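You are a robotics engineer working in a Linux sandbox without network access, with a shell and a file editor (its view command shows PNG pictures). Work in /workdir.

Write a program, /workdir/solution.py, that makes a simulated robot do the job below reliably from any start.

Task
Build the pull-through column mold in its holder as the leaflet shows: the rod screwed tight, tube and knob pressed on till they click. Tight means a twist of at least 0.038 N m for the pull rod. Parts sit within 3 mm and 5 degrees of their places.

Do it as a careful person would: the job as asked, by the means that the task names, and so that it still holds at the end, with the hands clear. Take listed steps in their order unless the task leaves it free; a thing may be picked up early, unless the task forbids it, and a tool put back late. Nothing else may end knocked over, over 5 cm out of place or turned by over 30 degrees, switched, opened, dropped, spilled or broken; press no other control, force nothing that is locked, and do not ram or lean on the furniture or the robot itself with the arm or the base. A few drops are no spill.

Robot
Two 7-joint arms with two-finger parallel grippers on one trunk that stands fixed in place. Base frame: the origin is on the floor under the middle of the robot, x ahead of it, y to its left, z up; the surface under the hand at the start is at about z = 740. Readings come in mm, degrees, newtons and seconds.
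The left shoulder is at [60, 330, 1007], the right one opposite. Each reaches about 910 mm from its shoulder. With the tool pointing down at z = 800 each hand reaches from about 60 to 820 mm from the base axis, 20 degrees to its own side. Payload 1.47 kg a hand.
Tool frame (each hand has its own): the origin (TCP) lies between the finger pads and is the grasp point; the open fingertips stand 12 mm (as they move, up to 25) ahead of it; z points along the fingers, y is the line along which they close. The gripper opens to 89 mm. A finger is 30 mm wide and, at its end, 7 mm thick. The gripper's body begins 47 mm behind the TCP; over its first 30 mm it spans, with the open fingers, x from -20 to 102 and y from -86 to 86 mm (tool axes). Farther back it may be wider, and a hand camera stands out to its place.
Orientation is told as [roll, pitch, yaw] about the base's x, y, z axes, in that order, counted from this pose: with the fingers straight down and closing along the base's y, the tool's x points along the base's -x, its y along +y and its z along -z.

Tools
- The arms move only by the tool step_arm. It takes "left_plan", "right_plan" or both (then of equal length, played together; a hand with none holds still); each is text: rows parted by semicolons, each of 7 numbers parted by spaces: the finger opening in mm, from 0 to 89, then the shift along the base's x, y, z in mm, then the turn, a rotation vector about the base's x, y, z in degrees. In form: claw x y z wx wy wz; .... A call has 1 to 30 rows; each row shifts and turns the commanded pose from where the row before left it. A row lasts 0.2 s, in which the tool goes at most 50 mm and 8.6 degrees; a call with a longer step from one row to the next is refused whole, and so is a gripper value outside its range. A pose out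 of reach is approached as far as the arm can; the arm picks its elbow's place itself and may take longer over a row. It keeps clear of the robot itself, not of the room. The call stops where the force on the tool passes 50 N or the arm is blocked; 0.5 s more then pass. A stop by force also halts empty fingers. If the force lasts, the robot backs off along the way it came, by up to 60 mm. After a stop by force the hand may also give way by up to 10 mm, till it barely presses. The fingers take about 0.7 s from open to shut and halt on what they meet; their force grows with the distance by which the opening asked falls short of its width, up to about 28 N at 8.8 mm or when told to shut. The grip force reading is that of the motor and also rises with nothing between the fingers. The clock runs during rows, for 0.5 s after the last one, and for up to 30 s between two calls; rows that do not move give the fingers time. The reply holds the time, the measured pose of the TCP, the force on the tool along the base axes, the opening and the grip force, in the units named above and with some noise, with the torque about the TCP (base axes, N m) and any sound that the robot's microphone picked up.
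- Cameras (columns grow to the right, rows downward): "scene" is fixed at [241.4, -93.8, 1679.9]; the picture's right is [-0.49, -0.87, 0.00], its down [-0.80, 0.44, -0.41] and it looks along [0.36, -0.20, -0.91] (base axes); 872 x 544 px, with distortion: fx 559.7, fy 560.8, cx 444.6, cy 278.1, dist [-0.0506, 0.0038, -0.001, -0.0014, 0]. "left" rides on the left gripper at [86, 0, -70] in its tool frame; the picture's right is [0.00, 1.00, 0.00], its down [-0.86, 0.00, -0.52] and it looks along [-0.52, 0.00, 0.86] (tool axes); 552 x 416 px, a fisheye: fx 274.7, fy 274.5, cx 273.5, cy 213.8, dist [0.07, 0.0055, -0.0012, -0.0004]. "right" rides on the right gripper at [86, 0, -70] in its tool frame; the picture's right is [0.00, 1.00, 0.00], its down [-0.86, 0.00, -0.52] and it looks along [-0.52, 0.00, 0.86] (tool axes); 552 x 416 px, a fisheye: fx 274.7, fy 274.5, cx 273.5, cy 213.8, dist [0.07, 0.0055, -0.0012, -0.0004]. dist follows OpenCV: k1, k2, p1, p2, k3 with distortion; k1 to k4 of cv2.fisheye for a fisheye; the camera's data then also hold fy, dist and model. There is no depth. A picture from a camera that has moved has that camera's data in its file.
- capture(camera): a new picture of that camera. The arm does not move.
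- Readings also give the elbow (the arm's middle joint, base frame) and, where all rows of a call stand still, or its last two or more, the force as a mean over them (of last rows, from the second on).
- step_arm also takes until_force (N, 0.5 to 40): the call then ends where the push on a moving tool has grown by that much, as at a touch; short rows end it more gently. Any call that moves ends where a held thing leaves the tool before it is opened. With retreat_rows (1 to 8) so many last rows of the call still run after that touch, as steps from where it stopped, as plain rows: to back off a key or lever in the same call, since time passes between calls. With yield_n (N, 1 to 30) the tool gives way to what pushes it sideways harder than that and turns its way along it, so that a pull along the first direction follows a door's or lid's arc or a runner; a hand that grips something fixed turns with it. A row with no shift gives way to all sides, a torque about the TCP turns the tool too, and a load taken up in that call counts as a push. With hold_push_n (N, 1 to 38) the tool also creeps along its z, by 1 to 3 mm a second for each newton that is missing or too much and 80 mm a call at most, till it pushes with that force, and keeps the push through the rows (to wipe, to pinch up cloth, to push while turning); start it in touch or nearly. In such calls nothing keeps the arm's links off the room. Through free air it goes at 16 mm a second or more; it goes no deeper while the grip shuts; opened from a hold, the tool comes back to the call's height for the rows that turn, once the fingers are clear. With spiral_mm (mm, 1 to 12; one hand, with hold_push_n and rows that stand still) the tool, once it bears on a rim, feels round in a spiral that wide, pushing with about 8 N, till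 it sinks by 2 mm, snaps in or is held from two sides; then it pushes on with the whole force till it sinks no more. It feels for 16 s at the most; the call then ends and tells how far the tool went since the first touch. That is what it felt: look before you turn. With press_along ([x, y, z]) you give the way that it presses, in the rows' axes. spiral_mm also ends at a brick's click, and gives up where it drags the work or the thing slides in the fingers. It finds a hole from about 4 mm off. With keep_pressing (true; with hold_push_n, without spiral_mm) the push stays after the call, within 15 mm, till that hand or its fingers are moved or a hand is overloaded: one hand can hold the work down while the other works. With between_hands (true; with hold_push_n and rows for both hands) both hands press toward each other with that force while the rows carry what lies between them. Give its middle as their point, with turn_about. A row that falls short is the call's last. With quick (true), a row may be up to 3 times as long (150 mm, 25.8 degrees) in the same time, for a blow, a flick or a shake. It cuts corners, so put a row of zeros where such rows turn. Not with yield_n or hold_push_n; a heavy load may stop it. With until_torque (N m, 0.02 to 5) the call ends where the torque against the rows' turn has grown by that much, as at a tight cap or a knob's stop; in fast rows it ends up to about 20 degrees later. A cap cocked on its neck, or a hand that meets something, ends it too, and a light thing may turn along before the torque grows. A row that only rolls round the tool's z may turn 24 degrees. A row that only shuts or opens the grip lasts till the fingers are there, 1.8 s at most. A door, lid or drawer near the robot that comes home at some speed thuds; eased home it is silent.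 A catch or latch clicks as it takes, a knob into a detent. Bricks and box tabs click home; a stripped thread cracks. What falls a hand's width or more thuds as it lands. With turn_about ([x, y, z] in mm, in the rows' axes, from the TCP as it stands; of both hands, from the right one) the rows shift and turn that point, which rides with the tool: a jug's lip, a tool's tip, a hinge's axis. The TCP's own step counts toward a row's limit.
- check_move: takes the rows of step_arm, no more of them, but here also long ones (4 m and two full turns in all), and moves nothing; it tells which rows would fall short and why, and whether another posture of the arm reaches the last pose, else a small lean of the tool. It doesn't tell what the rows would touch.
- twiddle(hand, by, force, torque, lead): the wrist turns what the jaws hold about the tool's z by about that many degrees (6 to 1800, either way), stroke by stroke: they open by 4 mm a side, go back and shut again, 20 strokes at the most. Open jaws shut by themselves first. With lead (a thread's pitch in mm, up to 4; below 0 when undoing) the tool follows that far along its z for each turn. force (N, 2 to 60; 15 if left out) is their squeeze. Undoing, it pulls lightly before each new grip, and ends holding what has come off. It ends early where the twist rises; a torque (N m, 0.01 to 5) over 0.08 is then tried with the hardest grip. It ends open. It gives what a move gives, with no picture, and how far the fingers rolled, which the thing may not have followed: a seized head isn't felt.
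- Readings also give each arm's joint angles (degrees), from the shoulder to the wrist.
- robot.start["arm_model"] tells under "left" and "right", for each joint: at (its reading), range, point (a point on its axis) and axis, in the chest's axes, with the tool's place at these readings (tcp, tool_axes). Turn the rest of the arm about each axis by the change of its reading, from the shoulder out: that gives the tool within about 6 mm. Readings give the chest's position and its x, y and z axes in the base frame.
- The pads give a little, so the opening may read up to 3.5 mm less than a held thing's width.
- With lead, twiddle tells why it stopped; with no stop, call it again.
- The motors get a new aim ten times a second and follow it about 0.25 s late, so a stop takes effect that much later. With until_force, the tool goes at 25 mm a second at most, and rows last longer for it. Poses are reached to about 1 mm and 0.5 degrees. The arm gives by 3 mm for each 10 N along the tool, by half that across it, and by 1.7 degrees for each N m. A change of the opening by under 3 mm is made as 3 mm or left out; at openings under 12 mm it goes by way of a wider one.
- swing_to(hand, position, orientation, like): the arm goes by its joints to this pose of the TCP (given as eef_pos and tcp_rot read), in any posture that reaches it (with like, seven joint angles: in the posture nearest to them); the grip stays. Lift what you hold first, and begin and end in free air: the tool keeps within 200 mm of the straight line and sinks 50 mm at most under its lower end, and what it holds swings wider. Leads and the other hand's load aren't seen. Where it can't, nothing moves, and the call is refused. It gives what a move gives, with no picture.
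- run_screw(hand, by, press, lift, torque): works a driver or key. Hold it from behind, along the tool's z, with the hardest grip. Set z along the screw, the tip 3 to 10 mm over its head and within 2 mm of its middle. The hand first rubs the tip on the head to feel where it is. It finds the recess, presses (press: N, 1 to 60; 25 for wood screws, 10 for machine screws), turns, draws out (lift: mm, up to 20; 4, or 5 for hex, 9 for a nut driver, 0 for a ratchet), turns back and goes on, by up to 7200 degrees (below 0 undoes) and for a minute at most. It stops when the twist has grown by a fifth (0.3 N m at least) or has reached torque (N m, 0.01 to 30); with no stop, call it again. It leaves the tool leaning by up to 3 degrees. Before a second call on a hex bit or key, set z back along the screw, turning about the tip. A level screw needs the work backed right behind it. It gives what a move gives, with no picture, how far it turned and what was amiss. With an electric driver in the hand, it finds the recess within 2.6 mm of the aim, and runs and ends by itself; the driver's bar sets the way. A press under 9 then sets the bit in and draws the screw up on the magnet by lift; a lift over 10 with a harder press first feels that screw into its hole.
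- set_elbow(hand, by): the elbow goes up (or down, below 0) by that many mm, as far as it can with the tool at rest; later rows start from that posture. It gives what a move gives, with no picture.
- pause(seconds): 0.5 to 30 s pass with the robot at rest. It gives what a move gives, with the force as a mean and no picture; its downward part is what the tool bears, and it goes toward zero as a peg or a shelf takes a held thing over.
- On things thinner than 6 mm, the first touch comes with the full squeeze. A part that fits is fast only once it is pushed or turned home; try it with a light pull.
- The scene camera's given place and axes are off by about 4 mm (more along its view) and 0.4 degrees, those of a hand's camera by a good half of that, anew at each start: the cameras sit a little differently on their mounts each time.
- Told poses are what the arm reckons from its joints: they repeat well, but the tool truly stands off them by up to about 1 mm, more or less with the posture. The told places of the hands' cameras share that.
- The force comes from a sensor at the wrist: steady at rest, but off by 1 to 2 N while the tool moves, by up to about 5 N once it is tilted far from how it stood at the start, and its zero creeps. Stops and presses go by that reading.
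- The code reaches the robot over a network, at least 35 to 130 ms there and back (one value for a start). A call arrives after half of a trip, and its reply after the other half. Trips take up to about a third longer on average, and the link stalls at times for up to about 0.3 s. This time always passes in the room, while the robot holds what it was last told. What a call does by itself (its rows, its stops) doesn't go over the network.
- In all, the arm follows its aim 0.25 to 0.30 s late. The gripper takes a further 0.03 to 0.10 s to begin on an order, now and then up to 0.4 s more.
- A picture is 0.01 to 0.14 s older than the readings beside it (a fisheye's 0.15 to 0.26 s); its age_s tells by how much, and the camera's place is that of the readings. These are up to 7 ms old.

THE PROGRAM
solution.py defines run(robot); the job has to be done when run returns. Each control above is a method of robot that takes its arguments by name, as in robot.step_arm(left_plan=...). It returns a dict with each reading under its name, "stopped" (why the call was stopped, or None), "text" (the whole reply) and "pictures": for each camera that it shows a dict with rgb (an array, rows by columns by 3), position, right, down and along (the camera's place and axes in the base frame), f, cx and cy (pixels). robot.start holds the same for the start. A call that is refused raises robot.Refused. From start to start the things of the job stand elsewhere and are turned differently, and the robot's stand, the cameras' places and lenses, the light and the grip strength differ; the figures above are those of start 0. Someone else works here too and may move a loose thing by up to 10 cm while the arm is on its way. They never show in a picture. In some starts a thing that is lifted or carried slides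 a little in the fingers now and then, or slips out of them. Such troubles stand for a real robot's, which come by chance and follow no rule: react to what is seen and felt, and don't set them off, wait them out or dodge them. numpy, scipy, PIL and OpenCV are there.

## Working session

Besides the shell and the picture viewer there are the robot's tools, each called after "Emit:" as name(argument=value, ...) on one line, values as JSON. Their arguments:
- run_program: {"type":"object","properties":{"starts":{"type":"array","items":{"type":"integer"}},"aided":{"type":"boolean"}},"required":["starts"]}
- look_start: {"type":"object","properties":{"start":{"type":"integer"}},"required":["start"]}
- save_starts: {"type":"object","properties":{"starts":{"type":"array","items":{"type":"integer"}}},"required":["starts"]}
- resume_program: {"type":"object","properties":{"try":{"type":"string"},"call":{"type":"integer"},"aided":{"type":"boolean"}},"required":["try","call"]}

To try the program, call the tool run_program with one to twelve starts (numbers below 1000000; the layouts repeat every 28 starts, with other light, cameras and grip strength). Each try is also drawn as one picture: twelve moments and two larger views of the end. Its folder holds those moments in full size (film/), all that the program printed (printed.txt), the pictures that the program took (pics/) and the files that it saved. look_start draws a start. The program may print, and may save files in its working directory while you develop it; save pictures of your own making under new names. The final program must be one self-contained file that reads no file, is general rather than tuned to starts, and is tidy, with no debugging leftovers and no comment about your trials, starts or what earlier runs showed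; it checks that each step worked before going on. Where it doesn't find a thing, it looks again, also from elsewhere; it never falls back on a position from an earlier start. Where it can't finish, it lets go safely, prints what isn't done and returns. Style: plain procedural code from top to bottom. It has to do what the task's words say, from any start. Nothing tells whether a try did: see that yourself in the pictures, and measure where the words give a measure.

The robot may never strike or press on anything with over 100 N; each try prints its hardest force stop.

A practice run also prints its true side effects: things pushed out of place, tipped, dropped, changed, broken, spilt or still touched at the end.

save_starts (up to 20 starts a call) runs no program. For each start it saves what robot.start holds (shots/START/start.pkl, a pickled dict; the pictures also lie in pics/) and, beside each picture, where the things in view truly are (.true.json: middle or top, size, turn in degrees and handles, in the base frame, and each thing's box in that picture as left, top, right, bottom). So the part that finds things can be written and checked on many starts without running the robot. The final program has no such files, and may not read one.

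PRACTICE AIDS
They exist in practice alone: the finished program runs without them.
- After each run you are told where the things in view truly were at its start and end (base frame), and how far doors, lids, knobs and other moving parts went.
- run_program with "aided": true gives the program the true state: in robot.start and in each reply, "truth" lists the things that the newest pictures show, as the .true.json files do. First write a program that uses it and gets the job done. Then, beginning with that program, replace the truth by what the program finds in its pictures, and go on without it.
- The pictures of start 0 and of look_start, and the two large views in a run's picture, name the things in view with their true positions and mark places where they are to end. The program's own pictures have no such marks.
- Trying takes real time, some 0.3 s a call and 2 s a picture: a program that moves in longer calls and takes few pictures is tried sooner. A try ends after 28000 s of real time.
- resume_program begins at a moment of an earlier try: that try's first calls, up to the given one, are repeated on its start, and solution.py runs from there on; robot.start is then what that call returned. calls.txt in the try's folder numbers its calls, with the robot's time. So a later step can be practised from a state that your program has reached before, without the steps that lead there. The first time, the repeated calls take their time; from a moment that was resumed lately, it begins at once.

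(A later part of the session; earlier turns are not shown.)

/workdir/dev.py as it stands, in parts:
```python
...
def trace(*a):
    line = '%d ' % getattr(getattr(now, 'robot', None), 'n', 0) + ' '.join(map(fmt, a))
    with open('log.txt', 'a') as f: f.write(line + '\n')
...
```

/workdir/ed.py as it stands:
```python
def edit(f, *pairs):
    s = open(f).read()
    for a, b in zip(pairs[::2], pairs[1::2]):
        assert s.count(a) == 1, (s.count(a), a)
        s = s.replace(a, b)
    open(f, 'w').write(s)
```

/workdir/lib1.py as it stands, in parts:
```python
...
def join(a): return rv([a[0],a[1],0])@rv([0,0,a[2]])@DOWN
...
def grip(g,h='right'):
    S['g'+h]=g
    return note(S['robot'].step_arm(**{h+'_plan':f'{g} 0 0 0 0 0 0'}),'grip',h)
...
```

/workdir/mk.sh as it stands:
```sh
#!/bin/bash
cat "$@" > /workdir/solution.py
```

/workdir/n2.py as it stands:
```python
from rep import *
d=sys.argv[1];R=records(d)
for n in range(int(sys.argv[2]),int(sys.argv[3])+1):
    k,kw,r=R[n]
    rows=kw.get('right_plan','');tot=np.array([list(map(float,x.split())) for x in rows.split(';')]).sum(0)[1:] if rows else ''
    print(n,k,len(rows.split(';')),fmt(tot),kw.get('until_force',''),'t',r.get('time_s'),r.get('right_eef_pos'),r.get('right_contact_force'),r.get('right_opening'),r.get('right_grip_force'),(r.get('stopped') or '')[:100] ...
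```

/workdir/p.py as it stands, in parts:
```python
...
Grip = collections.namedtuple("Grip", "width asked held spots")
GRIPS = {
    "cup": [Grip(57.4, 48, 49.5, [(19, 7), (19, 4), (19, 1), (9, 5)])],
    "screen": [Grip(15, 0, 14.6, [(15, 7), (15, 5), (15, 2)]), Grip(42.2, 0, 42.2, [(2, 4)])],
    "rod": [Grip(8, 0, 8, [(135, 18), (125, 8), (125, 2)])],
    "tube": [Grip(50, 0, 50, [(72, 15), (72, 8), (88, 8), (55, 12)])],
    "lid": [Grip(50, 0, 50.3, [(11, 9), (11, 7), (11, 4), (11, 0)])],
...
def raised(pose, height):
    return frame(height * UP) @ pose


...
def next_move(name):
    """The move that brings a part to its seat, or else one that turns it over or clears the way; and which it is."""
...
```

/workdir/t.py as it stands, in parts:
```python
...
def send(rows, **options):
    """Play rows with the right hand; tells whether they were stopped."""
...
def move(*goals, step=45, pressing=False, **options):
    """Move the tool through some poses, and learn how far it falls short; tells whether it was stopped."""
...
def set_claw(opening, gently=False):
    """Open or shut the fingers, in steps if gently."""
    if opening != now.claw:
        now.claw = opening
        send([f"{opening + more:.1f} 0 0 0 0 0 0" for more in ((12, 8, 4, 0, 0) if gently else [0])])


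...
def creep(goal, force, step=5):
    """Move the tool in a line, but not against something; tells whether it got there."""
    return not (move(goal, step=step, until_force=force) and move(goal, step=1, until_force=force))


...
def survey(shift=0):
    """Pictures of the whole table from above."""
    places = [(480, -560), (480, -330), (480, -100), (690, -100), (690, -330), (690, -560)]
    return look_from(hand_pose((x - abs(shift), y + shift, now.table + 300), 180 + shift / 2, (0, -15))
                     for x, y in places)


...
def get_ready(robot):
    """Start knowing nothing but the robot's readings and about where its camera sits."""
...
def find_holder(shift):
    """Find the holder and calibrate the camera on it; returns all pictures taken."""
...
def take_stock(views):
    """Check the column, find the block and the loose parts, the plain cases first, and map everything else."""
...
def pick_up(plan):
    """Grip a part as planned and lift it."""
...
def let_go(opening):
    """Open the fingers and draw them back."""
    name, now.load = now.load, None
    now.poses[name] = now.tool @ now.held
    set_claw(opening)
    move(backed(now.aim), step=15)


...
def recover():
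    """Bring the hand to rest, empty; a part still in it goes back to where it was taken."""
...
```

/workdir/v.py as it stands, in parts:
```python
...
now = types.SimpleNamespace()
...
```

```bash
cd /workdir && diff w/sol_029.py w/sol_030.py | head -150; python n2.py 029_start29 36 42; python n2.py 029_start30 36 42;  python n2.py 027_start15 36 42
```

```text
658,662c658,669
< # The rims that each part passes on its way in, from the top down: the thing that bears the rim, the rim's
< # height on that thing, and how far the part then still sinks.
< RIMS = {"cup": [("holder", 20, 10)], "screen": [("cup", 9, 4)], "rod": [("screen", 20, 4)],
<         "tube": [("cup", 25, 15)], "lid": [("tube", 100, 6)], "cone": [("rod", 145, 55), ("lid", 16, 14)],
<         "knob": [("rod", 155, 9)]}
---
> # The rims that each part passes on its way in, from the top down: the thing that bears the rim, the rim's height
> # on that thing, how far the part then still sinks, and how much of that may be left for it to count as past.
> Rim = collections.namedtuple("Rim", "base height depth past")
> RIMS = {
>     "cup": [Rim("holder", 20, 10, 4)],
>     "screen": [Rim("cup", 9, 4, 1.6)],
>     "rod": [Rim("screen", 20, 4, 1.6)],
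>     "tube": [Rim("cup", 25, 15, 7)],
>     "lid": [Rim("tube", 100, 6, 4.3)],
>     "cone": [Rim("rod", 145, 55, 22), Rim("lid", 16, 14, 7)],
>     "knob": [Rim("rod", 155, 9, 3.6)],
> }
734,736c741,743
< def seat_pose(name, rim=-1):
<     """Where a part comes to lie, upright under one of the rims that it passes."""
<     base, height, depth = RIMS[name][rim]
---
> def seat_pose(name, rim=None):
>     """Where a part comes to lie, upright under the last of its rims or under another one."""
>     base, height, depth, _ = rim or RIMS[name][-1]
925c932
< def set_claw(opening):
---
> def set_claw(opening, gently=False):
928c935
<         send([f"{opening:.1f} 0 0 0 0 0 0"])
---
>         send([f"{opening + more:.1f} 0 0 0 0 0 0" for more in ((12, 8, 4, 0, 0) if gently else [0])])
1020c1027
<     heights = {0, -HOME.get(name, 0), *(depth for _, _, depth in RIMS[name])} - {-1}
---
>     heights = {0, -HOME.get(name, 0), *(rim.depth for rim in RIMS[name])} - {-1}
1107c1114
<     set_claw(plan.grip.asked)
---
>     set_claw(plan.grip.asked, gently=plan.grip.asked > 0)
1163c1170
<     name, (base, height, _) = now.load, RIMS[now.load][rim]
---
>     name, base = now.load, rim.base
1166c1173
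<     centre = apply(below, height * UP)
---
>     centre = apply(below, rim.height * UP)
1227,1228c1234
<     name = now.load
<     seat, depth = seat_pose(name, rim), RIMS[name][rim][2]
---
>     name, seat, depth = now.load, seat_pose(now.load, rim), rim.depth
1232c1238
<         if min(clearance(hand_boxes(now.opening + 3), tool, obstacles()), 50 * (1.1 - strain(tool))) < 0.1:
---
>         if min(clearance(hand_boxes(now.opening), tool, obstacles(rim.base)), 50 * (1.1 - strain(tool))) < 0.1:
1251c1257
<         if not 0.4 * depth < height < depth + 3:
---
>         if not rim.past < height < depth + 3:
1258d1263
<     depths = np.array([depth for _, _, depth in RIMS[name]])
1260c1265
<     for _ in range(14):
---
>     for _ in range(16):
1264c1269
<         if height < max(0.4 * depths[-1], depths[-1] - 7):
---
>         if height < RIMS[name][-1].past:
1267,1268c1272,1273
<         rim = np.count_nonzero(depths[:-1] > height + 8)
<         if slid or rim != last or not 0 < len(misses) < 20:
---
>         rim = RIMS[name][0 if height > RIMS[name][0].depth - 8 else -1]
>         if slid or rim != last or not 0 < len(misses) < 30:
36 step_arm 1 [0.00 0.00 0.00 0.00 0.00 0.00]  t 76.3 [591.8, -151.3, 840.2] [0.2, 0.0, 0.2] 70.7 0.1 
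37 step_arm 1 [0.10 0.10 -10.41 -0.15 -0.18 0.08]  t 77.1 [592.1, -150.9, 829.9] [0.1, 0.0, 0.4] 70.7 0.0 
38 step_arm 12 [0.01 -0.29 -55.06 -0.01 0.02 0.00] 4 t 80.1 [592.0, -151.2, 774.2] [-0.2, 0.1, -0.1] 70.7 0.1 
39 step_arm 1 [0.00 0.00 0.00 0.00 0.00 0.00]  t 81.4 [592.7, -150.9, 776.3] [-1.5, -1.0, 5.6] 45.6 19.7 
40 step_arm 1 [0.00 0.00 0.00 0.00 0.00 0.00]  t 83.1 [592.7, -151.2, 776.8] [0.0, 0.1, 0.2] 71.3 0.0 
41 step_arm 7 [-0.16 0.14 65.00 0.00 0.00 0.00]  t 85.1 [592.2, -150.9, 839.7] [0.1, 0.1, -0.1] 71.3 0.1 
42 step_arm 1 [0.00 0.00 0.00 0.00 0.00 0.00]  t 86.1 [592.2, -151.0, 839.8] [0.1, 0.1, -0.1] 88.8 0.1 
36 step_arm 1 [0.00 0.00 0.00 0.00 0.00 0.00]  t 76.1 [554.7, -433.2, 839.9] [0.2, 0.2, 0.1] 70.7 0.1 
37 step_arm 1 [0.43 -0.09 -10.17 -0.14 0.27 0.30]  t 77.1 [555.3, -433.3, 829.6] [0.3, -0.1, 0.1] 70.7 0.1 
38 step_arm 11 [-0.10 -0.10 -54.97 0.04 0.00 0.03] 4 t 79.9 [555.1, -433.7, 774.8] [0.4, 0.2, 0.1] 70.7 0.1 
39 step_arm 1 [0.00 0.00 0.00 0.00 0.00 0.00]  t 80.9 [555.4, -433.8, 776.6] [-1.0, 0.7, 4.2] 50.0 4.7 
40 step_arm 10 [0.00 0.00 45.00 0.00 0.00 0.00] 15 t 83.5 [555.6, -433.5, 819.5] [0.1, 0.2, -0.5] 48.6 5.3 
41 step_arm 7 [82.42 153.07 2.14 0.14 -0.37 32.41]  t 86.4 [638.5, -282.4, 822.1] [0.2, 0.3, -0.5] 48.6 5.2 
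42 step_arm 1 [-0.12 0.50 -0.07 -0.04 -0.02 0.07]  t 88.0 [638.0, -280.7, 821.6] [0.2, 0.2, -0.3] 48.6 4.6 
36 step_arm 1 [0.20 -0.36 -10.41 0.03 -0.02 -0.15]  t 75.7 [549.4, -171.8, 829.9] [0.1, 0.0, 0.1] 70.9 0.1 
37 step_arm 12 [0.06 0.25 -55.04 -0.01 0.01 -0.06] 4 t 78.8 [549.3, -171.8, 774.1] [0.1, 0.3, 0.0] 70.9 0.1 
38 step_arm 1 [0.00 0.00 0.00 0.00 0.00 0.00]  t 80.4 [549.8, -171.4, 776.1] [-0.1, 0.1, 2.8] 49.7 5.9 
39 step_arm 10 [0.00 0.00 45.00 0.00 0.00 0.00] 15 t 83.1 [549.3, -172.0, 820.0] [0.0, 0.1, -0.4] 49.7 5.6 
40 step_arm 7 [38.59 -208.87 1.81 -0.02 -0.04 -11.64]  t 86.0 [587.5, -379.6, 821.2] [0.1, 0.2, -0.4] 49.7 5.3 
41 pause 1   t 87.2 [587.6, -379.5, 821.3] [0.1, 0.1, -0.5] 49.7 5.3 
42 capture 1   t None None None None None 
```

```bash
cd /workdir && cat res.py dev.py; ls runs/032_start56; sed -n 36,42p runs/032_start56/calls.txt | cut -c1-200
cat > s2.py <<'EOF'
def run(robot):
    def go(plan, **kw):
        r = robot.step_arm(right_plan=plan, **kw)
        return f"{r['right_opening']}/{r['right_grip_force']}/{r['right_contact_force'][2]}" + ("!" if r["stopped"] else "")
    for rep in range(3):
        for asked, steps in ((48, [0]), (50, [0]), (51.5, [0]), (50, [12, 8, 4, 0, 0])):
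            a = go(";".join(f"{asked + s} 0 0 0 0 0 0" for s in steps))
            b = go(";".join([f"{asked} 0 0 5 0 0 0"] * 6))
            c = go(";".join([f"{asked} 0 0 -5 0 0 0"] * 6))
            d = go(";".join([f"{asked} 0 0 -1 0 0 0"] * 3))
            go("71 0 0 0 0 0 0")
            go("71 0 0 3 0 0 0")
            print(asked, len(steps), a, b, c, d)
EOF
cp s2.py solution.py
```

```text
"""res.py RUN N FN exp.py : builds solution.py that restores the snapshot and runs exp.py's experiment()"""
import sys,pickle,base64,zlib
def snaps(d):
    f=open(f'/workdir/runs/{d}/snaps.pkl','rb');S=[]
    try:
        while True: S.append(pickle.load(f))
    except EOFError: return S
if __name__=='__main__':
    S=snaps(sys.argv[1])
    if len(sys.argv)==2: print(' '.join(f"{n}:{fn}{'.'+a[0] if a else ''}" for n,fn,a,_ in S if fn not in('locate','inspect','next_move')));sys.exit()
    st=[s for s in S if s[0]==int(sys.argv[2]) and s[1]==sys.argv[3]][0]
    code=''.join(open(f).read() for f in ('v.py','p.py','t.py','dev.py'))
    code+='''
import base64, zlib
SNAP = %r
def carry_on():
    global get_ready
    get_ready = lambda robot: None
    _run(now.robot)
def run(robot):
    now.__dict__.update(pickle.loads(zlib.decompress(base64.b64decode(SNAP))))
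    if hasattr(now, 'grip'): now.grip = Grip(*now.grip)
    now.robot = Rec(robot, %d)
    try: experiment()
    except Exception: print(traceback.format_exc()[-900:]); trace('CRASH')
'''%(base64.b64encode(zlib.compress(pickle.dumps(st[3]))).decode(),st[0])+open(sys.argv[4]).read()
    open('solution.py','w').write(code)


import pickle, time, traceback
np.set_printoptions(precision=2, suppress=True, linewidth=250)
def fmt(a):
    if isinstance(a, (float, np.floating)): return '%.2f' % a
    if isinstance(a, np.ndarray): return '[' + ' '.join('%.2f' % x for x in a.ravel()) + ']'
    if isinstance(a, (list, tuple)): return '(' + ' '.join(map(fmt, a)) + ')'
    return str(a)
def trace(*a):
    line = '%d ' % getattr(getattr(now, 'robot', None), 'n', 0) + ' '.join(map(fmt, a))
    with open('log.txt', 'a') as f: f.write(line + '\n')
class Rec:
    def __init__(s, robot, n=0):
        s.r = robot; s.start = robot.start; s.Refused = robot.Refused; s.n = n
        s.f = open('rec.pkl', 'wb'); pickle.dump(('start', {'n': n}, dict(robot.start)), s.f)
    def __getattr__(s, k):
        def call(**kw):
            r = getattr(s.r, k)(**kw); s.n += 1
            pickle.dump((k, kw, dict(r)), s.f); s.f.flush()
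            if r.get('stopped') and 'changed by' not in r['stopped']: trace('STOP', r['stopped'][:150])
            if r.get('heard'): trace('HEARD', r['heard'])
            return r
        return call
def state():
    return {k: tuple(v) if k == 'grip' else v for k, v in now.__dict__.items() if k != 'robot'}
def snapped(fn):
    def call(*a, **kw):
        with open('snaps.pkl', 'ab') as f: pickle.dump((now.robot.n, fn.__name__, [x for x in a if isinstance(x, str)], state()), f)
        return fn(*a, **kw)
    return call
for _k in ('bring', 'screw_tight', 'press_home', 'take_stock', 'feel_in', 'inspect', 'locate', 'recover', 'next_move'):
    globals()[_k] = snapped(globals()[_k])
_run = run
def run(robot):
    try: _run(Rec(robot))
    except Exception: print(traceback.format_exc()[-900:]); trace('CRASH')
calls.txt
film
film.png
log.txt
pics
printed.txt
rec.pkl
snaps.pkl
solution.py
36 72.8 s step_arm
37 73.6 s step_arm
38 76.6 s step_arm
39 79.4 s step_arm
40 80.5 s step_arm
41 82.5 s step_arm
42 83.7 s step_arm
```

Emit:
resume_program(try="032_start56", call=38)

```text
start 56: the program ran to its end; ended at 180 s after 72 calls; force stops 0; side effects: none; picture: runs/033_start56/film.png
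truly, at the start (base frame, mm): foot cup middle [464.0, -239.0, 752.0], turned 70.0 degrees; pattern screen middle [739.0, -302.0, 750.0], turned 38.0 degrees; guide lid middle [616.0, -412.0, 748.0], turned 88.0 degrees; pouring cone middle [472.0, -429.0, 762.0], turned 146.0 degrees; pull rod middle [716.0, -413.0, 821.0], turned 72.0 degrees; square tube middle [669.0, -52.0, 765.0], turned -28.0 degrees; pull knob middle [706.0, -185.0, 751.0], turned 46.0 degrees; dripper middle [533.0, 60.0, 752.0], turned 90.0 degrees; bottle cap middle [593.0, 30.0, 755.0], turned 90.0 degrees; dripper middle [533.0, 120.0, 752.0], turned 90.0 degrees; dripper middle [533.0, 180.0, 752.0], turned 90.0 degrees; bottle cap middle [658.0, 30.0, 755.0], turned 90.0 degrees
truly, at the end (base frame, mm): foot cup middle [463.0, -238.0, 752.0], turned 70.0 degrees; pattern screen middle [739.0, -302.0, 750.0], turned 38.0 degrees; guide lid middle [616.0, -412.0, 748.0], turned 88.0 degrees; pouring cone middle [472.0, -429.0, 762.0], turned 146.0 degrees; pull rod middle [716.0, -413.0, 821.0], turned 72.0 degrees; square tube middle [669.0, -52.0, 765.0], turned -28.0 degrees; pull knob middle [706.0, -185.0, 751.0], turned 46.0 degrees; bottle cap middle [593.0, 30.0, 755.0], turned 90.0 degrees; dripper middle [533.0, 60.0, 752.0], turned 90.0 degrees; parts block middle [705.0, -443.0, 755.0], turned -108.0 degrees; bottle cap middle [658.0, 30.0, 755.0], turned 90.0 degrees; rosemary scent bottle middle [548.0, 395.0, 788.0], turned -87.0 degrees; dripper middle [533.0, 120.0, 752.0], turned 90.0 degrees; bottle cap middle [723.0, 30.0, 755.0], turned 90.0 degrees; spearmint scent bottle middle [638.0, 415.0, 788.0], turned -86.0 degrees; dripper middle [533.0, 180.0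, 752.0], turned 90.0 degrees
48 1 49.6/4.3/2.6 49.6/3.4/-0.3 49.6/3.8/1.5 50.0/4.9/7.8
50 1 50.8/3.6/3.7 50.3/3.0/-0.6 50.8/3.5/3.2 51.2/5.4/6.1
51.5 1 52.4/2.9/2.4 52.4/2.1/-0.3 52.4/2.0/0.3 52.9/3.4/4.8
50 5 49.1/4.3/2.3 48.8/4.1/-0.2 49.1/4.6/2.0 49.6/6.2/7.9
48 1 49.6/4.1/3.1 49.6/3.0/-0.8 49.6/3.8/-0.2 50.0/4.9/7.6
50 1 50.8/4.1/3.5 50.3/3.0/-0.3 50.8/3.5/2.1 50.3/3.3/0.2!
51.5 1 52.4/3.0/3.4 52.4/2.2/-0.5 52.4/2.8/3.3 52.9/4.1/5.1
50 5 48.8/4.3/3.2 48.8/3.8/-0.6 49.1/5.1/3.0 49.6/5.9/8.3
48 1 49.6/4.3/3.5 49.6/3.8/-0.7 49.6/4.3/3.8 49.6/4.4/6.1
50 1 50.8/4.3/2.3 50.8/2.9/-0.5 50.8/4.4/2.7 51.2/4.3/6.9
51.5 1 52.4/2.1/1.6 52.4/2.1/-0.5 52.4/2.9/1.2 52.4/3.6/4.4
50 5 48.8/4.5/1.9 48.8/4.3/-0.8 48.8/4.4/3.0 49.1/5.8/8.3
```

Emit:
resume_program(try="029_start29", call=38)

```text
start 29: the program ran to its end; ended at 190 s after 72 calls; force stops 0; side effects: none; picture: runs/034_start29/film.png
truly, at the start (base frame, mm): foot cup middle [592.0, -152.0, 752.0], turned -55.0 degrees; pattern screen middle [441.0, -313.0, 750.0], turned -174.0 degrees; guide lid middle [472.0, -178.0, 748.0], turned -34.0 degrees; pouring cone middle [598.0, -538.0, 757.0], turned 33.0 degrees; pull rod middle [562.0, -404.0, 821.0], turned 91.0 degrees; square tube middle [354.0, -157.0, 765.0], turned 95.0 degrees; pull knob middle [618.0, -590.0, 751.0], turned 30.0 degrees; bottle cap middle [543.0, 30.0, 755.0], turned 90.0 degrees; dripper middle [483.0, 60.0, 752.0], turned 90.0 degrees; parts block middle [563.0, -436.0, 755.0], turned -89.0 degrees; bottle cap middle [608.0, 30.0, 755.0], turned 90.0 degrees; dripper middle [483.0, 120.0, 752.0], turned 90.0 degrees; bottle cap middle [673.0, 30.0, 755.0], turned 90.0 degrees; dripper middle [483.0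, 180.0, 752.0], turned 90.0 degrees; column mold leaflet middle [822.0, -396.0, 873.0], turned -84.0 degrees
truly, at the end (base frame, mm): foot cup middle [587.0, -154.0, 752.0], turned -55.0 degrees; pattern screen middle [441.0, -313.0, 750.0], turned -174.0 degrees; guide lid middle [472.0, -178.0, 748.0], turned -34.0 degrees; pouring cone middle [598.0, -538.0, 757.0], turned 33.0 degrees; pull rod middle [562.0, -404.0, 821.0], turned 91.0 degrees; square tube middle [354.0, -157.0, 765.0], turned 95.0 degrees; pull knob middle [618.0, -590.0, 751.0], turned 30.0 degrees; bottle cap middle [608.0, 30.0, 755.0], turned 90.0 degrees; bottle cap middle [543.0, 30.0, 755.0], turned 90.0 degrees; bottle cap middle [673.0, 30.0, 755.0], turned 90.0 degrees; dripper middle [483.0, 60.0, 752.0], turned 90.0 degrees; parts block middle [563.0, -436.0, 755.0], turned -89.0 degrees; dripper middle [483.0, 120.0, 752.0], turned 90.0 degrees; column mold leaflet middle [822.0, -396.0, 873.0], turned -84.0 degrees; rosemary scent bottle middle [498.0, 395.0, 788.0], turned -87.0 degrees; dripper middle [483.0, 180.0, 752.0], turned 90.0 degrees
48 1 48.3/7.8/3.2 49.1/10.3/-0.5! 49.7/9.2/13.5 49.7/9.3/18.8
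50 1 51.6/5.3/13.4 51.3/4.1/-0.3 51.3/5.0/16.3 51.6/5.9/22.3
51.5 1 53.7/2.7/13.9 51.6/3.9/-0.6 52.9/3.8/15.8 52.9/5.3/21.7
50 5 50.5/5.0/13.8 50.5/4.2/-0.1 51.6/4.6/14.8 52.1/5.5/21.0
48 1 50.0/6.9/15.6 49.1/5.4/-0.3 50.0/6.9/16.0 50.0/8.1/21.3
50 1 51.6/5.0/13.9 51.3/3.8/-0.4 51.6/4.9/15.6 51.6/7.7/20.7
51.5 1 51.3/6.4/12.7 50.5/3.9/-0.6 51.3/6.5/15.4 51.3/6.6/21.6
50 5 62.4/0.3/1.7! 52.1/0.0/0.1! 54.0/13.7/30.0 54.0/14.2/34.0
48 1 49.7/6.4/3.6 49.1/6.2/-0.3 49.7/6.3/5.1 49.7/6.4/9.9
50 1 50.5/9.2/3.2 47.2/18.7/-0.6 50.0/0.1/1.1! 50.0/0.1/1.5
51.5 1 51.3/0.0/0.3 51.3/0.1/-0.3 51.3/0.5/1.7 51.3/0.4/2.5
50 5 50.8/0.1/0.2 50.8/0.0/0.1 50.8/0.7/0.8 50.8/1.0/2.6
```

```bash
cd /workdir && cp t.py w/t_c8.py && cp p.py w/p_c8.py && cp v.py w/v_c8.py && cat ed.py && python - <<'EOF'
from ed import edit
edit('t.py','''def set_claw(opening, gently=False):
    """Open or shut the fingers, in steps if gently."""
    if opening != now.claw:
        now.claw = opening
        send([f"{opening + more:.1f} 0 0 0 0 0 0" for more in ((12, 8, 4, 0, 0) if gently else [0])])
''','''def set_claw(opening):
    if opening != now.claw:
        now.claw = opening
        send([f"{opening:.1f} 0 0 0 0 0 0"])
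''','set_claw(plan.grip.asked, gently=plan.grip.asked > 0)','set_claw(plan.grip.asked)')
EOF
cat > s3.py <<'EOF'

def holding():
    return abs(now.opening - now.grip.held) < 3 and now.squeeze > 1.2
def _run(robot):
    get_ready(robot)
    take_stock(find_holder(0))
    res = []
    for k in range(12):
        asked, held = [(48, 49.5), (50, 51), (51.5, 52.5)][k % 3]
        GRIPS["cup"] = [Grip(57.4, asked, held, [(19, 7), (19, 4), (19, 1), (9, 5)])]
        try:
            plan, _ = next_move("cup")
            trace("ASKED", asked)
            pick_up(plan)
            trace("LIFTED", now.opening, now.squeeze)
            tool, opening = now.taken
            move(raised(now.aim, -35), step=10)
            creep(raised(now.aim, -15), 3, 1)
            trace("DOWN", now.opening, now.squeeze, now.force[2])
            let_go(opening)
        except (Mishap, KeyError) as m:
            trace("MISHAP", m)
            recover()
            take_stock(survey())
EOF
./mk.sh v.py p.py t.py dev.py s3.py; python -c "import solution"
```

```text
def edit(f, *pairs):
    s = open(f).read()
    for a, b in zip(pairs[::2], pairs[1::2]):
        assert s.count(a) == 1, (s.count(a), a)
        s = s.replace(a, b)
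    open(f, 'w').write(s)
```

Emit:
run_program(starts=[29,40,43,44,47,51,57,61,62,56])

```text
start 29: the program ran to its end; ended at 363 s after 230 calls; force stops 0; side effects: none; picture: runs/035_start29/film.png
truly, at the start (base frame, mm): foot cup middle [592.0, -152.0, 752.0], turned -55.0 degrees; pattern screen middle [441.0, -313.0, 750.0], turned -174.0 degrees; guide lid middle [472.0, -178.0, 748.0], turned -34.0 degrees; pouring cone middle [598.0, -538.0, 757.0], turned 33.0 degrees; pull rod middle [562.0, -404.0, 821.0], turned 91.0 degrees; square tube middle [354.0, -157.0, 765.0], turned 95.0 degrees; pull knob middle [618.0, -590.0, 751.0], turned 30.0 degrees; bottle cap middle [543.0, 30.0, 755.0], turned 90.0 degrees; dripper middle [483.0, 60.0, 752.0], turned 90.0 degrees; parts block middle [563.0, -436.0, 755.0], turned -89.0 degrees; bottle cap middle [608.0, 30.0, 755.0], turned 90.0 degrees; dripper middle [483.0, 120.0, 752.0], turned 90.0 degrees; bottle cap middle [673.0, 30.0, 755.0], turned 90.0 degrees; dripper middle [483.0, 180.0, 752.0], turned 90.0 degrees; column mold leaflet middle [822.0, -396.0, 873.0], turned -84.0 degrees
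truly, at the end (base frame, mm): foot cup middle [595.0, -149.0, 752.0], turned -56.0 degrees; pattern screen middle [441.0, -313.0, 750.0], turned -174.0 degrees; guide lid middle [472.0, -178.0, 748.0], turned -34.0 degrees; pouring cone middle [598.0, -538.0, 757.0], turned 33.0 degrees; pull rod middle [562.0, -404.0, 821.0], turned 91.0 degrees; square tube middle [354.0, -157.0, 765.0], turned 95.0 degrees; pull knob middle [618.0, -590.0, 751.0], turned 30.0 degrees; column mold leaflet middle [822.0, -396.0, 873.0], turned -84.0 degrees; parts block middle [563.0, -436.0, 755.0], turned -89.0 degrees; rosemary scent bottle middle [498.0, 395.0, 788.0], turned -87.0 degrees; spearmint scent bottle middle [588.0, 415.0, 788.0], turned -86.0 degrees; dripper middle [483.0, 180.0, 752.0], turned 90.0 degrees; notched rail middle [473.0, 605.0, 750.0], turned -90.0 degrees; eucalyptus scent bottle middle [683.0, 385.0, 788.0], turned -96.0 degrees; notched rail middle [525.0, 605.0, 750.0], turned -90.0 degrees; dripper middle [483.0, 120.0, 752.0], turned 90.0 degrees

start 40: the program ran to its end; ended at 330 s after 214 calls; force stops 0; side effects: none; picture: runs/035_start40/film.png
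truly, at the start (base frame, mm): foot cup middle [820.0, -255.0, 752.0], turned -106.0 degrees; pattern screen middle [751.0, -141.0, 750.0], turned -94.0 degrees; guide lid middle [472.0, -299.0, 748.0], turned 27.0 degrees; pouring cone middle [575.0, -508.0, 757.0], turned 111.0 degrees; pull rod middle [622.0, -417.0, 821.0], turned 116.0 degrees; square tube middle [479.0, -88.0, 765.0], turned 76.0 degrees; pull knob middle [537.0, -215.0, 751.0], turned 3.0 degrees; dripper middle [583.0, 60.0, 752.0], turned 90.0 degrees; bottle cap middle [643.0, 30.0, 755.0], turned 90.0 degrees; dripper middle [583.0, 120.0, 752.0], turned 90.0 degrees; dripper middle [583.0, 180.0, 752.0], turned 90.0 degrees; bottle cap middle [708.0, 30.0, 755.0], turned 90.0 degrees; parts block middle [636.0, -446.0, 755.0], turned -64.0 degrees; bottle cap middle [773.0, 30.0, 755.0], turned 90.0 degrees
truly, at the end (base frame, mm): foot cup middle [826.0, -256.0, 752.0], turned -105.0 degrees; pattern screen middle [751.0, -141.0, 750.0], turned -94.0 degrees; guide lid middle [472.0, -299.0, 748.0], turned 27.0 degrees; pouring cone middle [575.0, -508.0, 757.0], turned 111.0 degrees; pull rod middle [622.0, -417.0, 821.0], turned 116.0 degrees; square tube middle [479.0, -88.0, 765.0], turned 76.0 degrees; pull knob middle [537.0, -215.0, 751.0], turned 3.0 degrees; column mold leaflet middle [980.0, -302.0, 873.0], turned -91.0 degrees; parts block middle [636.0, -446.0, 755.0], turned -64.0 degrees; bottle cap middle [773.0, 30.0, 755.0], turned 90.0 degrees; bottle cap middle [708.0, 30.0, 755.0], turned 90.0 degrees; bottle cap middle [643.0, 30.0, 755.0], turned 90.0 degrees; rosemary scent bottle middle [598.0, 395.0, 788.0], turned -87.0 degrees; dripper middle [583.0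, 60.0, 752.0], turned 90.0 degrees; dripper middle [583.0, 120.0, 752.0], turned 90.0 degrees; spearmint scent bottle middle [688.0, 415.0, 788.0], turned -86.0 degrees

start 43: the program ran to its end; ended at 301 s after 199 calls; force stops 0; side effects: none; picture: runs/035_start43/film.png
truly, at the start (base frame, mm): foot cup middle [550.0, -171.0, 752.0], turned -78.0 degrees; pattern screen middle [614.0, -266.0, 750.0], turned 10.0 degrees; guide lid middle [488.0, -284.0, 748.0], turned 12.0 degrees; pouring cone middle [489.0, -650.0, 762.0], turned 118.0 degrees; pull rod middle [615.0, -535.0, 821.0], turned 119.0 degrees; square tube middle [488.0, -405.0, 765.0], turned -35.0 degrees; pull knob middle [466.0, -510.0, 751.0], turned -110.0 degrees; dripper middle [483.0, -40.0, 752.0], turned 90.0 degrees; dripper middle [483.0, 20.0, 752.0], turned 90.0 degrees; bottle cap middle [543.0, -70.0, 755.0], turned 90.0 degrees; dripper middle [483.0, 80.0, 752.0], turned 90.0 degrees; bottle cap middle [608.0, -70.0, 755.0], turned 90.0 degrees; bottle cap middle [673.0, -70.0, 755.0], turned 90.0 degrees; rosemary scent bottle middle [498.0, 295.0, 788.0], turned -87.0 degrees; spearmint scent bottle middle [588.0, 315.0, 788.0], turned -86.0 degrees
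truly, at the end (base frame, mm): foot cup middle [547.0, -165.0, 752.0], turned -78.0 degrees; pattern screen middle [614.0, -266.0, 750.0], turned 10.0 degrees; guide lid middle [488.0, -284.0, 748.0], turned 12.0 degrees; pouring cone middle [489.0, -650.0, 762.0], turned 118.0 degrees; pull rod middle [615.0, -535.0, 821.0], turned 119.0 degrees; square tube middle [488.0, -405.0, 765.0], turned -35.0 degrees; pull knob middle [466.0, -510.0, 751.0], turned -110.0 degrees; bottle cap middle [543.0, -70.0, 755.0], turned 90.0 degrees; bottle cap middle [608.0, -70.0, 755.0], turned 90.0 degrees; dripper middle [483.0, -40.0, 752.0], turned 90.0 degrees; bottle cap middle [673.0, -70.0, 755.0], turned 90.0 degrees; dripper middle [483.0, 20.0, 752.0], turned 90.0 degrees; dripper middle [483.0, 80.0, 752.0], turned 90.0 degrees; rosemary scent bottle middle [498.0, 295.0, 788.0], turned -87.0 degrees; column mold leaflet middle [844.0, -386.0, 873.0], turned -92.0 degrees; notched rail middle [473.0, 505.0, 750.0], turned -90.0 degrees

start 44: the program ran to its end; ended at 308 s after 199 calls; force stops 0; side effects: none; picture: runs/035_start44/film.png
truly, at the start (base frame, mm): foot cup middle [684.0, -145.0, 752.0], turned -48.0 degrees; pattern screen middle [703.0, -242.0, 750.0], turned -70.0 degrees; guide lid middle [484.0, -248.0, 748.0], turned -151.0 degrees; pouring cone middle [410.0, -343.0, 762.0], turned 153.0 degrees; pull rod middle [594.0, -459.0, 821.0], turned 120.0 degrees; square tube middle [473.0, -105.0, 765.0], turned 55.0 degrees; pull knob middle [711.0, -353.0, 751.0], turned 127.0 degrees; bottle cap middle [543.0, 30.0, 755.0], turned 90.0 degrees; dripper middle [483.0, 60.0, 752.0], turned 90.0 degrees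; dripper middle [483.0, 120.0, 752.0], turned 90.0 degrees; bottle cap middle [608.0, 30.0, 755.0], turned 90.0 degrees; dripper middle [483.0, 180.0, 752.0], turned 90.0 degrees; bottle cap middle [673.0, 30.0, 755.0], turned 90.0 degrees; parts block middle [610.0, -487.0, 755.0], turned -60.0 degrees
truly, at the end (base frame, mm): foot cup middle [683.0, -146.0, 752.0], turned -47.0 degrees; pattern screen middle [703.0, -242.0, 750.0], turned -70.0 degrees; guide lid middle [484.0, -248.0, 748.0], turned -151.0 degrees; pouring cone middle [410.0, -343.0, 762.0], turned 153.0 degrees; pull rod middle [594.0, -459.0, 821.0], turned 120.0 degrees; square tube middle [473.0, -105.0, 765.0], turned 55.0 degrees; pull knob middle [711.0, -353.0, 751.0], turned 127.0 degrees; bottle cap middle [673.0, 30.0, 755.0], turned 90.0 degrees; bottle cap middle [608.0, 30.0, 755.0], turned 90.0 degrees; column mold leaflet middle [880.0, -279.0, 873.0], turned -88.0 degrees; bottle cap middle [543.0, 30.0, 755.0], turned 90.0 degrees; dripper middle [483.0, 60.0, 752.0], turned 90.0 degrees; rosemary scent bottle middle [498.0, 395.0, 788.0], turned -87.0 degrees; dripper middle [483.0, 120.0, 752.0], turned 90.0 degrees; parts block middle [610.0, -487.0, 755.0], turned -60.0 degrees; spearmint scent bottle middle [588.0, 415.0, 788.0], turned -86.0 degrees

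start 47: the program ran to its end; ended at 395 s after 235 calls; force stops 0; side effects: none; picture: runs/035_start47/film.png
truly, at the start (base frame, mm): foot cup middle [505.0, -47.0, 752.0], turned 153.0 degrees; pattern screen middle [699.0, -485.0, 750.0], turned -57.0 degrees; guide lid middle [446.0, -416.0, 748.0], turned -39.0 degrees; pouring cone middle [684.0, -144.0, 762.0], turned 59.0 degrees; pull rod middle [596.0, -400.0, 821.0], turned 66.0 degrees; square tube middle [410.0, -151.0, 765.0], turned -130.0 degrees; pull knob middle [673.0, -317.0, 751.0], turned -42.0 degrees; bottle cap middle [543.0, 30.0, 755.0], turned 90.0 degrees; dripper middle [483.0, 60.0, 752.0], turned 90.0 degrees; dripper middle [483.0, 120.0, 752.0], turned 90.0 degrees; bottle cap middle [608.0, 30.0, 755.0], turned 90.0 degrees; parts block middle [583.0, -430.0, 755.0], turned -114.0 degrees; dripper middle [483.0, 180.0, 752.0], turned 90.0 degrees; bottle cap middle [673.0, 30.0, 755.0], turned 90.0 degrees
truly, at the end (base frame, mm): foot cup middle [504.0, -43.0, 752.0], turned 155.0 degrees; pattern screen middle [699.0, -485.0, 750.0], turned -57.0 degrees; guide lid middle [446.0, -416.0, 748.0], turned -39.0 degrees; pouring cone middle [684.0, -144.0, 762.0], turned 59.0 degrees; pull rod middle [596.0, -400.0, 821.0], turned 66.0 degrees; square tube middle [410.0, -151.0, 765.0], turned -130.0 degrees; pull knob middle [673.0, -317.0, 751.0], turned -42.0 degrees; bottle cap middle [543.0, 30.0, 755.0], turned 90.0 degrees; dripper middle [483.0, 60.0, 752.0], turned 90.0 degrees; bottle cap middle [608.0, 30.0, 755.0], turned 90.0 degrees; dripper middle [483.0, 120.0, 752.0], turned 90.0 degrees; bottle cap middle [673.0, 30.0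, 755.0], turned 90.0 degrees; dripper middle [483.0, 180.0, 752.0], turned 90.0 degrees; rosemary scent bottle middle [498.0, 395.0, 788.0], turned -87.0 degrees; spearmint scent bottle middle [588.0, 415.0, 788.0], turned -86.0 degrees; parts block middle [583.0, -430.0, 755.0], turned -114.0 degrees

start 51: the program ran to its end; ended at 409 s after 260 calls; force stops 0; side effects: none; picture: runs/035_start51/film.png
truly, at the start (base frame, mm): foot cup middle [653.0, -274.0, 752.0], turned 82.0 degrees; pattern screen middle [549.0, -191.0, 750.0], turned 166.0 degrees; guide lid middle [436.0, -334.0, 748.0], turned 154.0 degrees; pouring cone middle [525.0, -315.0, 762.0], turned 109.0 degrees; pull rod middle [573.0, -534.0, 821.0], turned 112.0 degrees; square tube middle [707.0, -376.0, 765.0], turned -178.0 degrees; pull knob middle [488.0, -423.0, 751.0], turned 10.0 degrees; dripper middle [483.0, -40.0, 752.0], turned 90.0 degrees; bottle cap middle [543.0, -70.0, 755.0], turned 90.0 degrees; dripper middle [483.0, 20.0, 752.0], turned 90.0 degrees; bottle cap middle [608.0, -70.0, 755.0], turned 90.0 degrees; dripper middle [483.0, 80.0, 752.0], turned 90.0 degrees; bottle cap middle [673.0, -70.0, 755.0], turned 90.0 degrees; parts block middle [585.0, -563.0, 755.0], turned -68.0 degrees; rosemary scent bottle middle [498.0, 295.0, 788.0], turned -87.0 degrees
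truly, at the end (base frame, mm): foot cup middle [689.0, -182.0, 752.0], turned 83.0 degrees; pattern screen middle [549.0, -191.0, 750.0], turned 166.0 degrees; guide lid middle [436.0, -334.0, 748.0], turned 154.0 degrees; pouring cone middle [525.0, -315.0, 762.0], turned 109.0 degrees; pull rod middle [573.0, -534.0, 821.0], turned 112.0 degrees; square tube middle [707.0, -376.0, 765.0], turned -178.0 degrees; pull knob middle [488.0, -423.0, 751.0], turned 10.0 degrees; bottle cap middle [673.0, -70.0, 755.0], turned 90.0 degrees; bottle cap middle [608.0, -70.0, 755.0], turned 90.0 degrees; bottle cap middle [543.0, -70.0, 755.0], turned 90.0 degrees; dripper middle [483.0, -40.0, 752.0], turned 90.0 degrees; column mold leaflet middle [882.0, -380.0, 873.0], turned -90.0 degrees; dripper middle [483.0, 20.0, 752.0], turned 90.0 degrees; dripper middle [483.0, 80.0, 752.0], turned 90.0 degrees; rosemary scent bottle middle [498.0, 295.0, 788.0], turned -87.0 degrees; scent bottle leaflet middle [882.0, 120.0, 873.0], turned -90.0 degrees

start 57: the program ran to its end; ended at 368 s after 219 calls; force stops 0; side effects: none; picture: runs/035_start57/film.png
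truly, at the start (base frame, mm): foot cup middle [592.0, -152.0, 752.0], turned -55.0 degrees; pattern screen middle [441.0, -313.0, 750.0], turned -174.0 degrees; guide lid middle [472.0, -178.0, 748.0], turned -34.0 degrees; pouring cone middle [598.0, -539.0, 757.0], turned 33.0 degrees; pull rod middle [562.0, -404.0, 821.0], turned 91.0 degrees; square tube middle [354.0, -157.0, 765.0], turned 95.0 degrees; pull knob middle [618.0, -591.0, 751.0], turned 30.0 degrees; dripper middle [483.0, 60.0, 752.0], turned 90.0 degrees; bottle cap middle [543.0, 30.0, 755.0], turned 90.0 degrees; dripper middle [483.0, 120.0, 752.0], turned 90.0 degrees; parts block middle [563.0, -436.0, 755.0], turned -89.0 degrees; bottle cap middle [608.0, 30.0, 755.0], turned 90.0 degrees; dripper middle [483.0, 180.0, 752.0], turned 90.0 degrees; bottle cap middle [673.0, 30.0, 755.0], turned 90.0 degrees
truly, at the end (base frame, mm): foot cup middle [594.0, -151.0, 752.0], turned -57.0 degrees; pattern screen middle [441.0, -313.0, 750.0], turned -174.0 degrees; guide lid middle [472.0, -178.0, 748.0], turned -34.0 degrees; pouring cone middle [598.0, -539.0, 757.0], turned 33.0 degrees; pull rod middle [562.0, -404.0, 821.0], turned 91.0 degrees; square tube middle [354.0, -157.0, 765.0], turned 95.0 degrees; pull knob middle [618.0, -591.0, 751.0], turned 30.0 degrees; bottle cap middle [608.0, 30.0, 755.0], turned 90.0 degrees; bottle cap middle [543.0, 30.0, 755.0], turned 90.0 degrees; bottle cap middle [673.0, 30.0, 755.0], turned 90.0 degrees; dripper middle [483.0, 60.0, 752.0], turned 90.0 degrees; parts block middle [563.0, -436.0, 755.0], turned -89.0 degrees; dripper middle [483.0, 120.0, 752.0], turned 90.0 degrees; column mold leaflet middle [822.0, -396.0, 873.0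], turned -84.0 degrees; rosemary scent bottle middle [498.0, 395.0, 788.0], turned -87.0 degrees; dripper middle [483.0, 180.0, 752.0], turned 90.0 degrees

start 61: the program ran to its end; ended at 425 s after 262 calls; force stops 0; side effects: none; picture: runs/035_start61/film.png
truly, at the start (base frame, mm): foot cup middle [436.0, -177.0, 752.0], turned 53.0 degrees; pattern screen middle [676.0, -215.0, 750.0], turned -73.0 degrees; guide lid middle [532.0, -121.0, 748.0], turned -26.0 degrees; pouring cone middle [696.0, -411.0, 762.0], turned 36.0 degrees; pull rod middle [620.0, -412.0, 821.0], turned 90.0 degrees; square tube middle [678.0, -71.0, 765.0], turned 148.0 degrees; pull knob middle [487.0, -308.0, 751.0], turned -175.0 degrees; dripper middle [483.0, 60.0, 752.0], turned 90.0 degrees; bottle cap middle [543.0, 30.0, 755.0], turned 90.0 degrees; dripper middle [483.0, 120.0, 752.0], turned 90.0 degrees; bottle cap middle [608.0, 30.0, 755.0], turned 90.0 degrees; dripper middle [483.0, 180.0, 752.0], turned 90.0 degrees; bottle cap middle [673.0, 30.0, 755.0], turned 90.0 degrees; parts block middle [620.0, -444.0, 755.0], turned -90.0 degrees
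truly, at the end (base frame, mm): foot cup middle [439.0, -174.0, 752.0], turned 53.0 degrees; pattern screen middle [676.0, -215.0, 750.0], turned -73.0 degrees; guide lid middle [532.0, -121.0, 748.0], turned -26.0 degrees; pouring cone middle [696.0, -411.0, 762.0], turned 36.0 degrees; pull rod middle [620.0, -412.0, 821.0], turned 90.0 degrees; square tube middle [678.0, -71.0, 765.0], turned 148.0 degrees; pull knob middle [487.0, -308.0, 751.0], turned -175.0 degrees; bottle cap middle [543.0, 30.0, 755.0], turned 90.0 degrees; dripper middle [483.0, 60.0, 752.0], turned 90.0 degrees; bottle cap middle [608.0, 30.0, 755.0], turned 90.0 degrees; dripper middle [483.0, 120.0, 752.0], turned 90.0 degrees; bottle cap middle [673.0, 30.0, 755.0], turned 90.0 degrees; parts block middle [620.0, -444.0, 755.0], turned -90.0 degrees; rosemary scent bottle middle [498.0, 395.0, 788.0], turned -87.0 degrees; dripper middle [483.0, 180.0, 752.0], turned 90.0 degrees; spearmint scent bottle middle [588.0, 415.0, 788.0], turned -86.0 degrees

start 62: the program ran to its end; ended at 370 s after 230 calls; force stops 0; side effects: none; picture: runs/035_start62/film.png
truly, at the start (base frame, mm): foot cup middle [671.0, -443.0, 752.0], turned -120.0 degrees; pattern screen middle [428.0, -331.0, 750.0], turned -29.0 degrees; guide lid middle [594.0, -89.0, 748.0], turned -45.0 degrees; pouring cone middle [506.0, -295.0, 762.0], turned 34.0 degrees; pull rod middle [567.0, -441.0, 821.0], turned 87.0 degrees; square tube middle [404.0, -163.0, 765.0], turned 175.0 degrees; pull knob middle [548.0, -182.0, 751.0], turned -41.0 degrees; bottle cap middle [543.0, 30.0, 755.0], turned 90.0 degrees; dripper middle [483.0, 60.0, 752.0], turned 90.0 degrees; bottle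 cap middle [608.0, 30.0, 755.0], turned 90.0 degrees; dripper middle [483.0, 120.0, 752.0], turned 90.0 degrees; bottle cap middle [673.0, 30.0, 755.0], turned 90.0 degrees; dripper middle [483.0, 180.0, 752.0], turned 90.0 degrees; parts block middle [566.0, -473.0, 755.0], turned -93.0 degrees
truly, at the end (base frame, mm): foot cup middle [675.0, -442.0, 752.0], turned -120.0 degrees; pattern screen middle [428.0, -331.0, 750.0], turned -29.0 degrees; guide lid middle [594.0, -89.0, 748.0], turned -45.0 degrees; pouring cone middle [506.0, -295.0, 762.0], turned 34.0 degrees; pull rod middle [567.0, -441.0, 821.0], turned 87.0 degrees; square tube middle [404.0, -163.0, 765.0], turned 175.0 degrees; pull knob middle [548.0, -182.0, 751.0], turned -41.0 degrees; parts block middle [566.0, -473.0, 755.0], turned -93.0 degrees; column mold leaflet middle [871.0, -292.0, 873.0], turned -88.0 degrees; rosemary scent bottle middle [498.0, 395.0, 788.0], turned -87.0 degrees; spearmint scent bottle middle [588.0, 415.0, 788.0], turned -86.0 degrees; dripper middle [483.0, 180.0, 752.0], turned 90.0 degrees; notched rail middle [473.0, 605.0, 750.0], turned -90.0 degrees; eucalyptus scent bottle middle [683.0, 385.0, 788.0], turned -96.0 degrees; notched rail middle [525.0, 605.0, 750.0], turned -90.0 degrees; dripper middle [483.0, 120.0, 752.0], turned 90.0 degrees

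start 56: the program ran to its end; ended at 306 s after 198 calls; force stops 0; side effects: none; picture: runs/035_start56/film.png
truly, at the start (base frame, mm): foot cup middle [464.0, -239.0, 752.0], turned 70.0 degrees; pattern screen middle [739.0, -302.0, 750.0], turned 38.0 degrees; guide lid middle [616.0, -412.0, 748.0], turned 88.0 degrees; pouring cone middle [472.0, -429.0, 762.0], turned 146.0 degrees; pull rod middle [716.0, -413.0, 821.0], turned 72.0 degrees; square tube middle [669.0, -52.0, 765.0], turned -28.0 degrees; pull knob middle [706.0, -185.0, 751.0], turned 46.0 degrees; dripper middle [533.0, 60.0, 752.0], turned 90.0 degrees; bottle cap middle [593.0, 30.0, 755.0], turned 90.0 degrees; dripper middle [533.0, 120.0, 752.0], turned 90.0 degrees; dripper middle [533.0, 180.0, 752.0], turned 90.0 degrees; bottle cap middle [658.0, 30.0, 755.0], turned 90.0 degrees
truly, at the end (base frame, mm): foot cup middle [467.0, -236.0, 752.0], turned 70.0 degrees; pattern screen middle [739.0, -302.0, 750.0], turned 38.0 degrees; guide lid middle [616.0, -412.0, 748.0], turned 88.0 degrees; pouring cone middle [472.0, -429.0, 762.0], turned 146.0 degrees; pull rod middle [716.0, -413.0, 821.0], turned 72.0 degrees; square tube middle [669.0, -52.0, 765.0], turned -28.0 degrees; pull knob middle [706.0, -185.0, 751.0], turned 46.0 degrees; bottle cap middle [593.0, 30.0, 755.0], turned 90.0 degrees; dripper middle [533.0, 60.0, 752.0], turned 90.0 degrees; parts block middle [705.0, -443.0, 755.0], turned -108.0 degrees; bottle cap middle [658.0, 30.0, 755.0], turned 90.0 degrees; rosemary scent bottle middle [548.0, 395.0, 788.0], turned -87.0 degrees; dripper middle [533.0, 120.0, 752.0], turned 90.0 degrees; bottle cap middle [723.0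, 30.0, 755.0], turned 90.0 degrees; spearmint scent bottle middle [638.0, 415.0, 788.0], turned -86.0 degrees; dripper middle [533.0, 180.0, 752.0], turned 90.0 degrees
```

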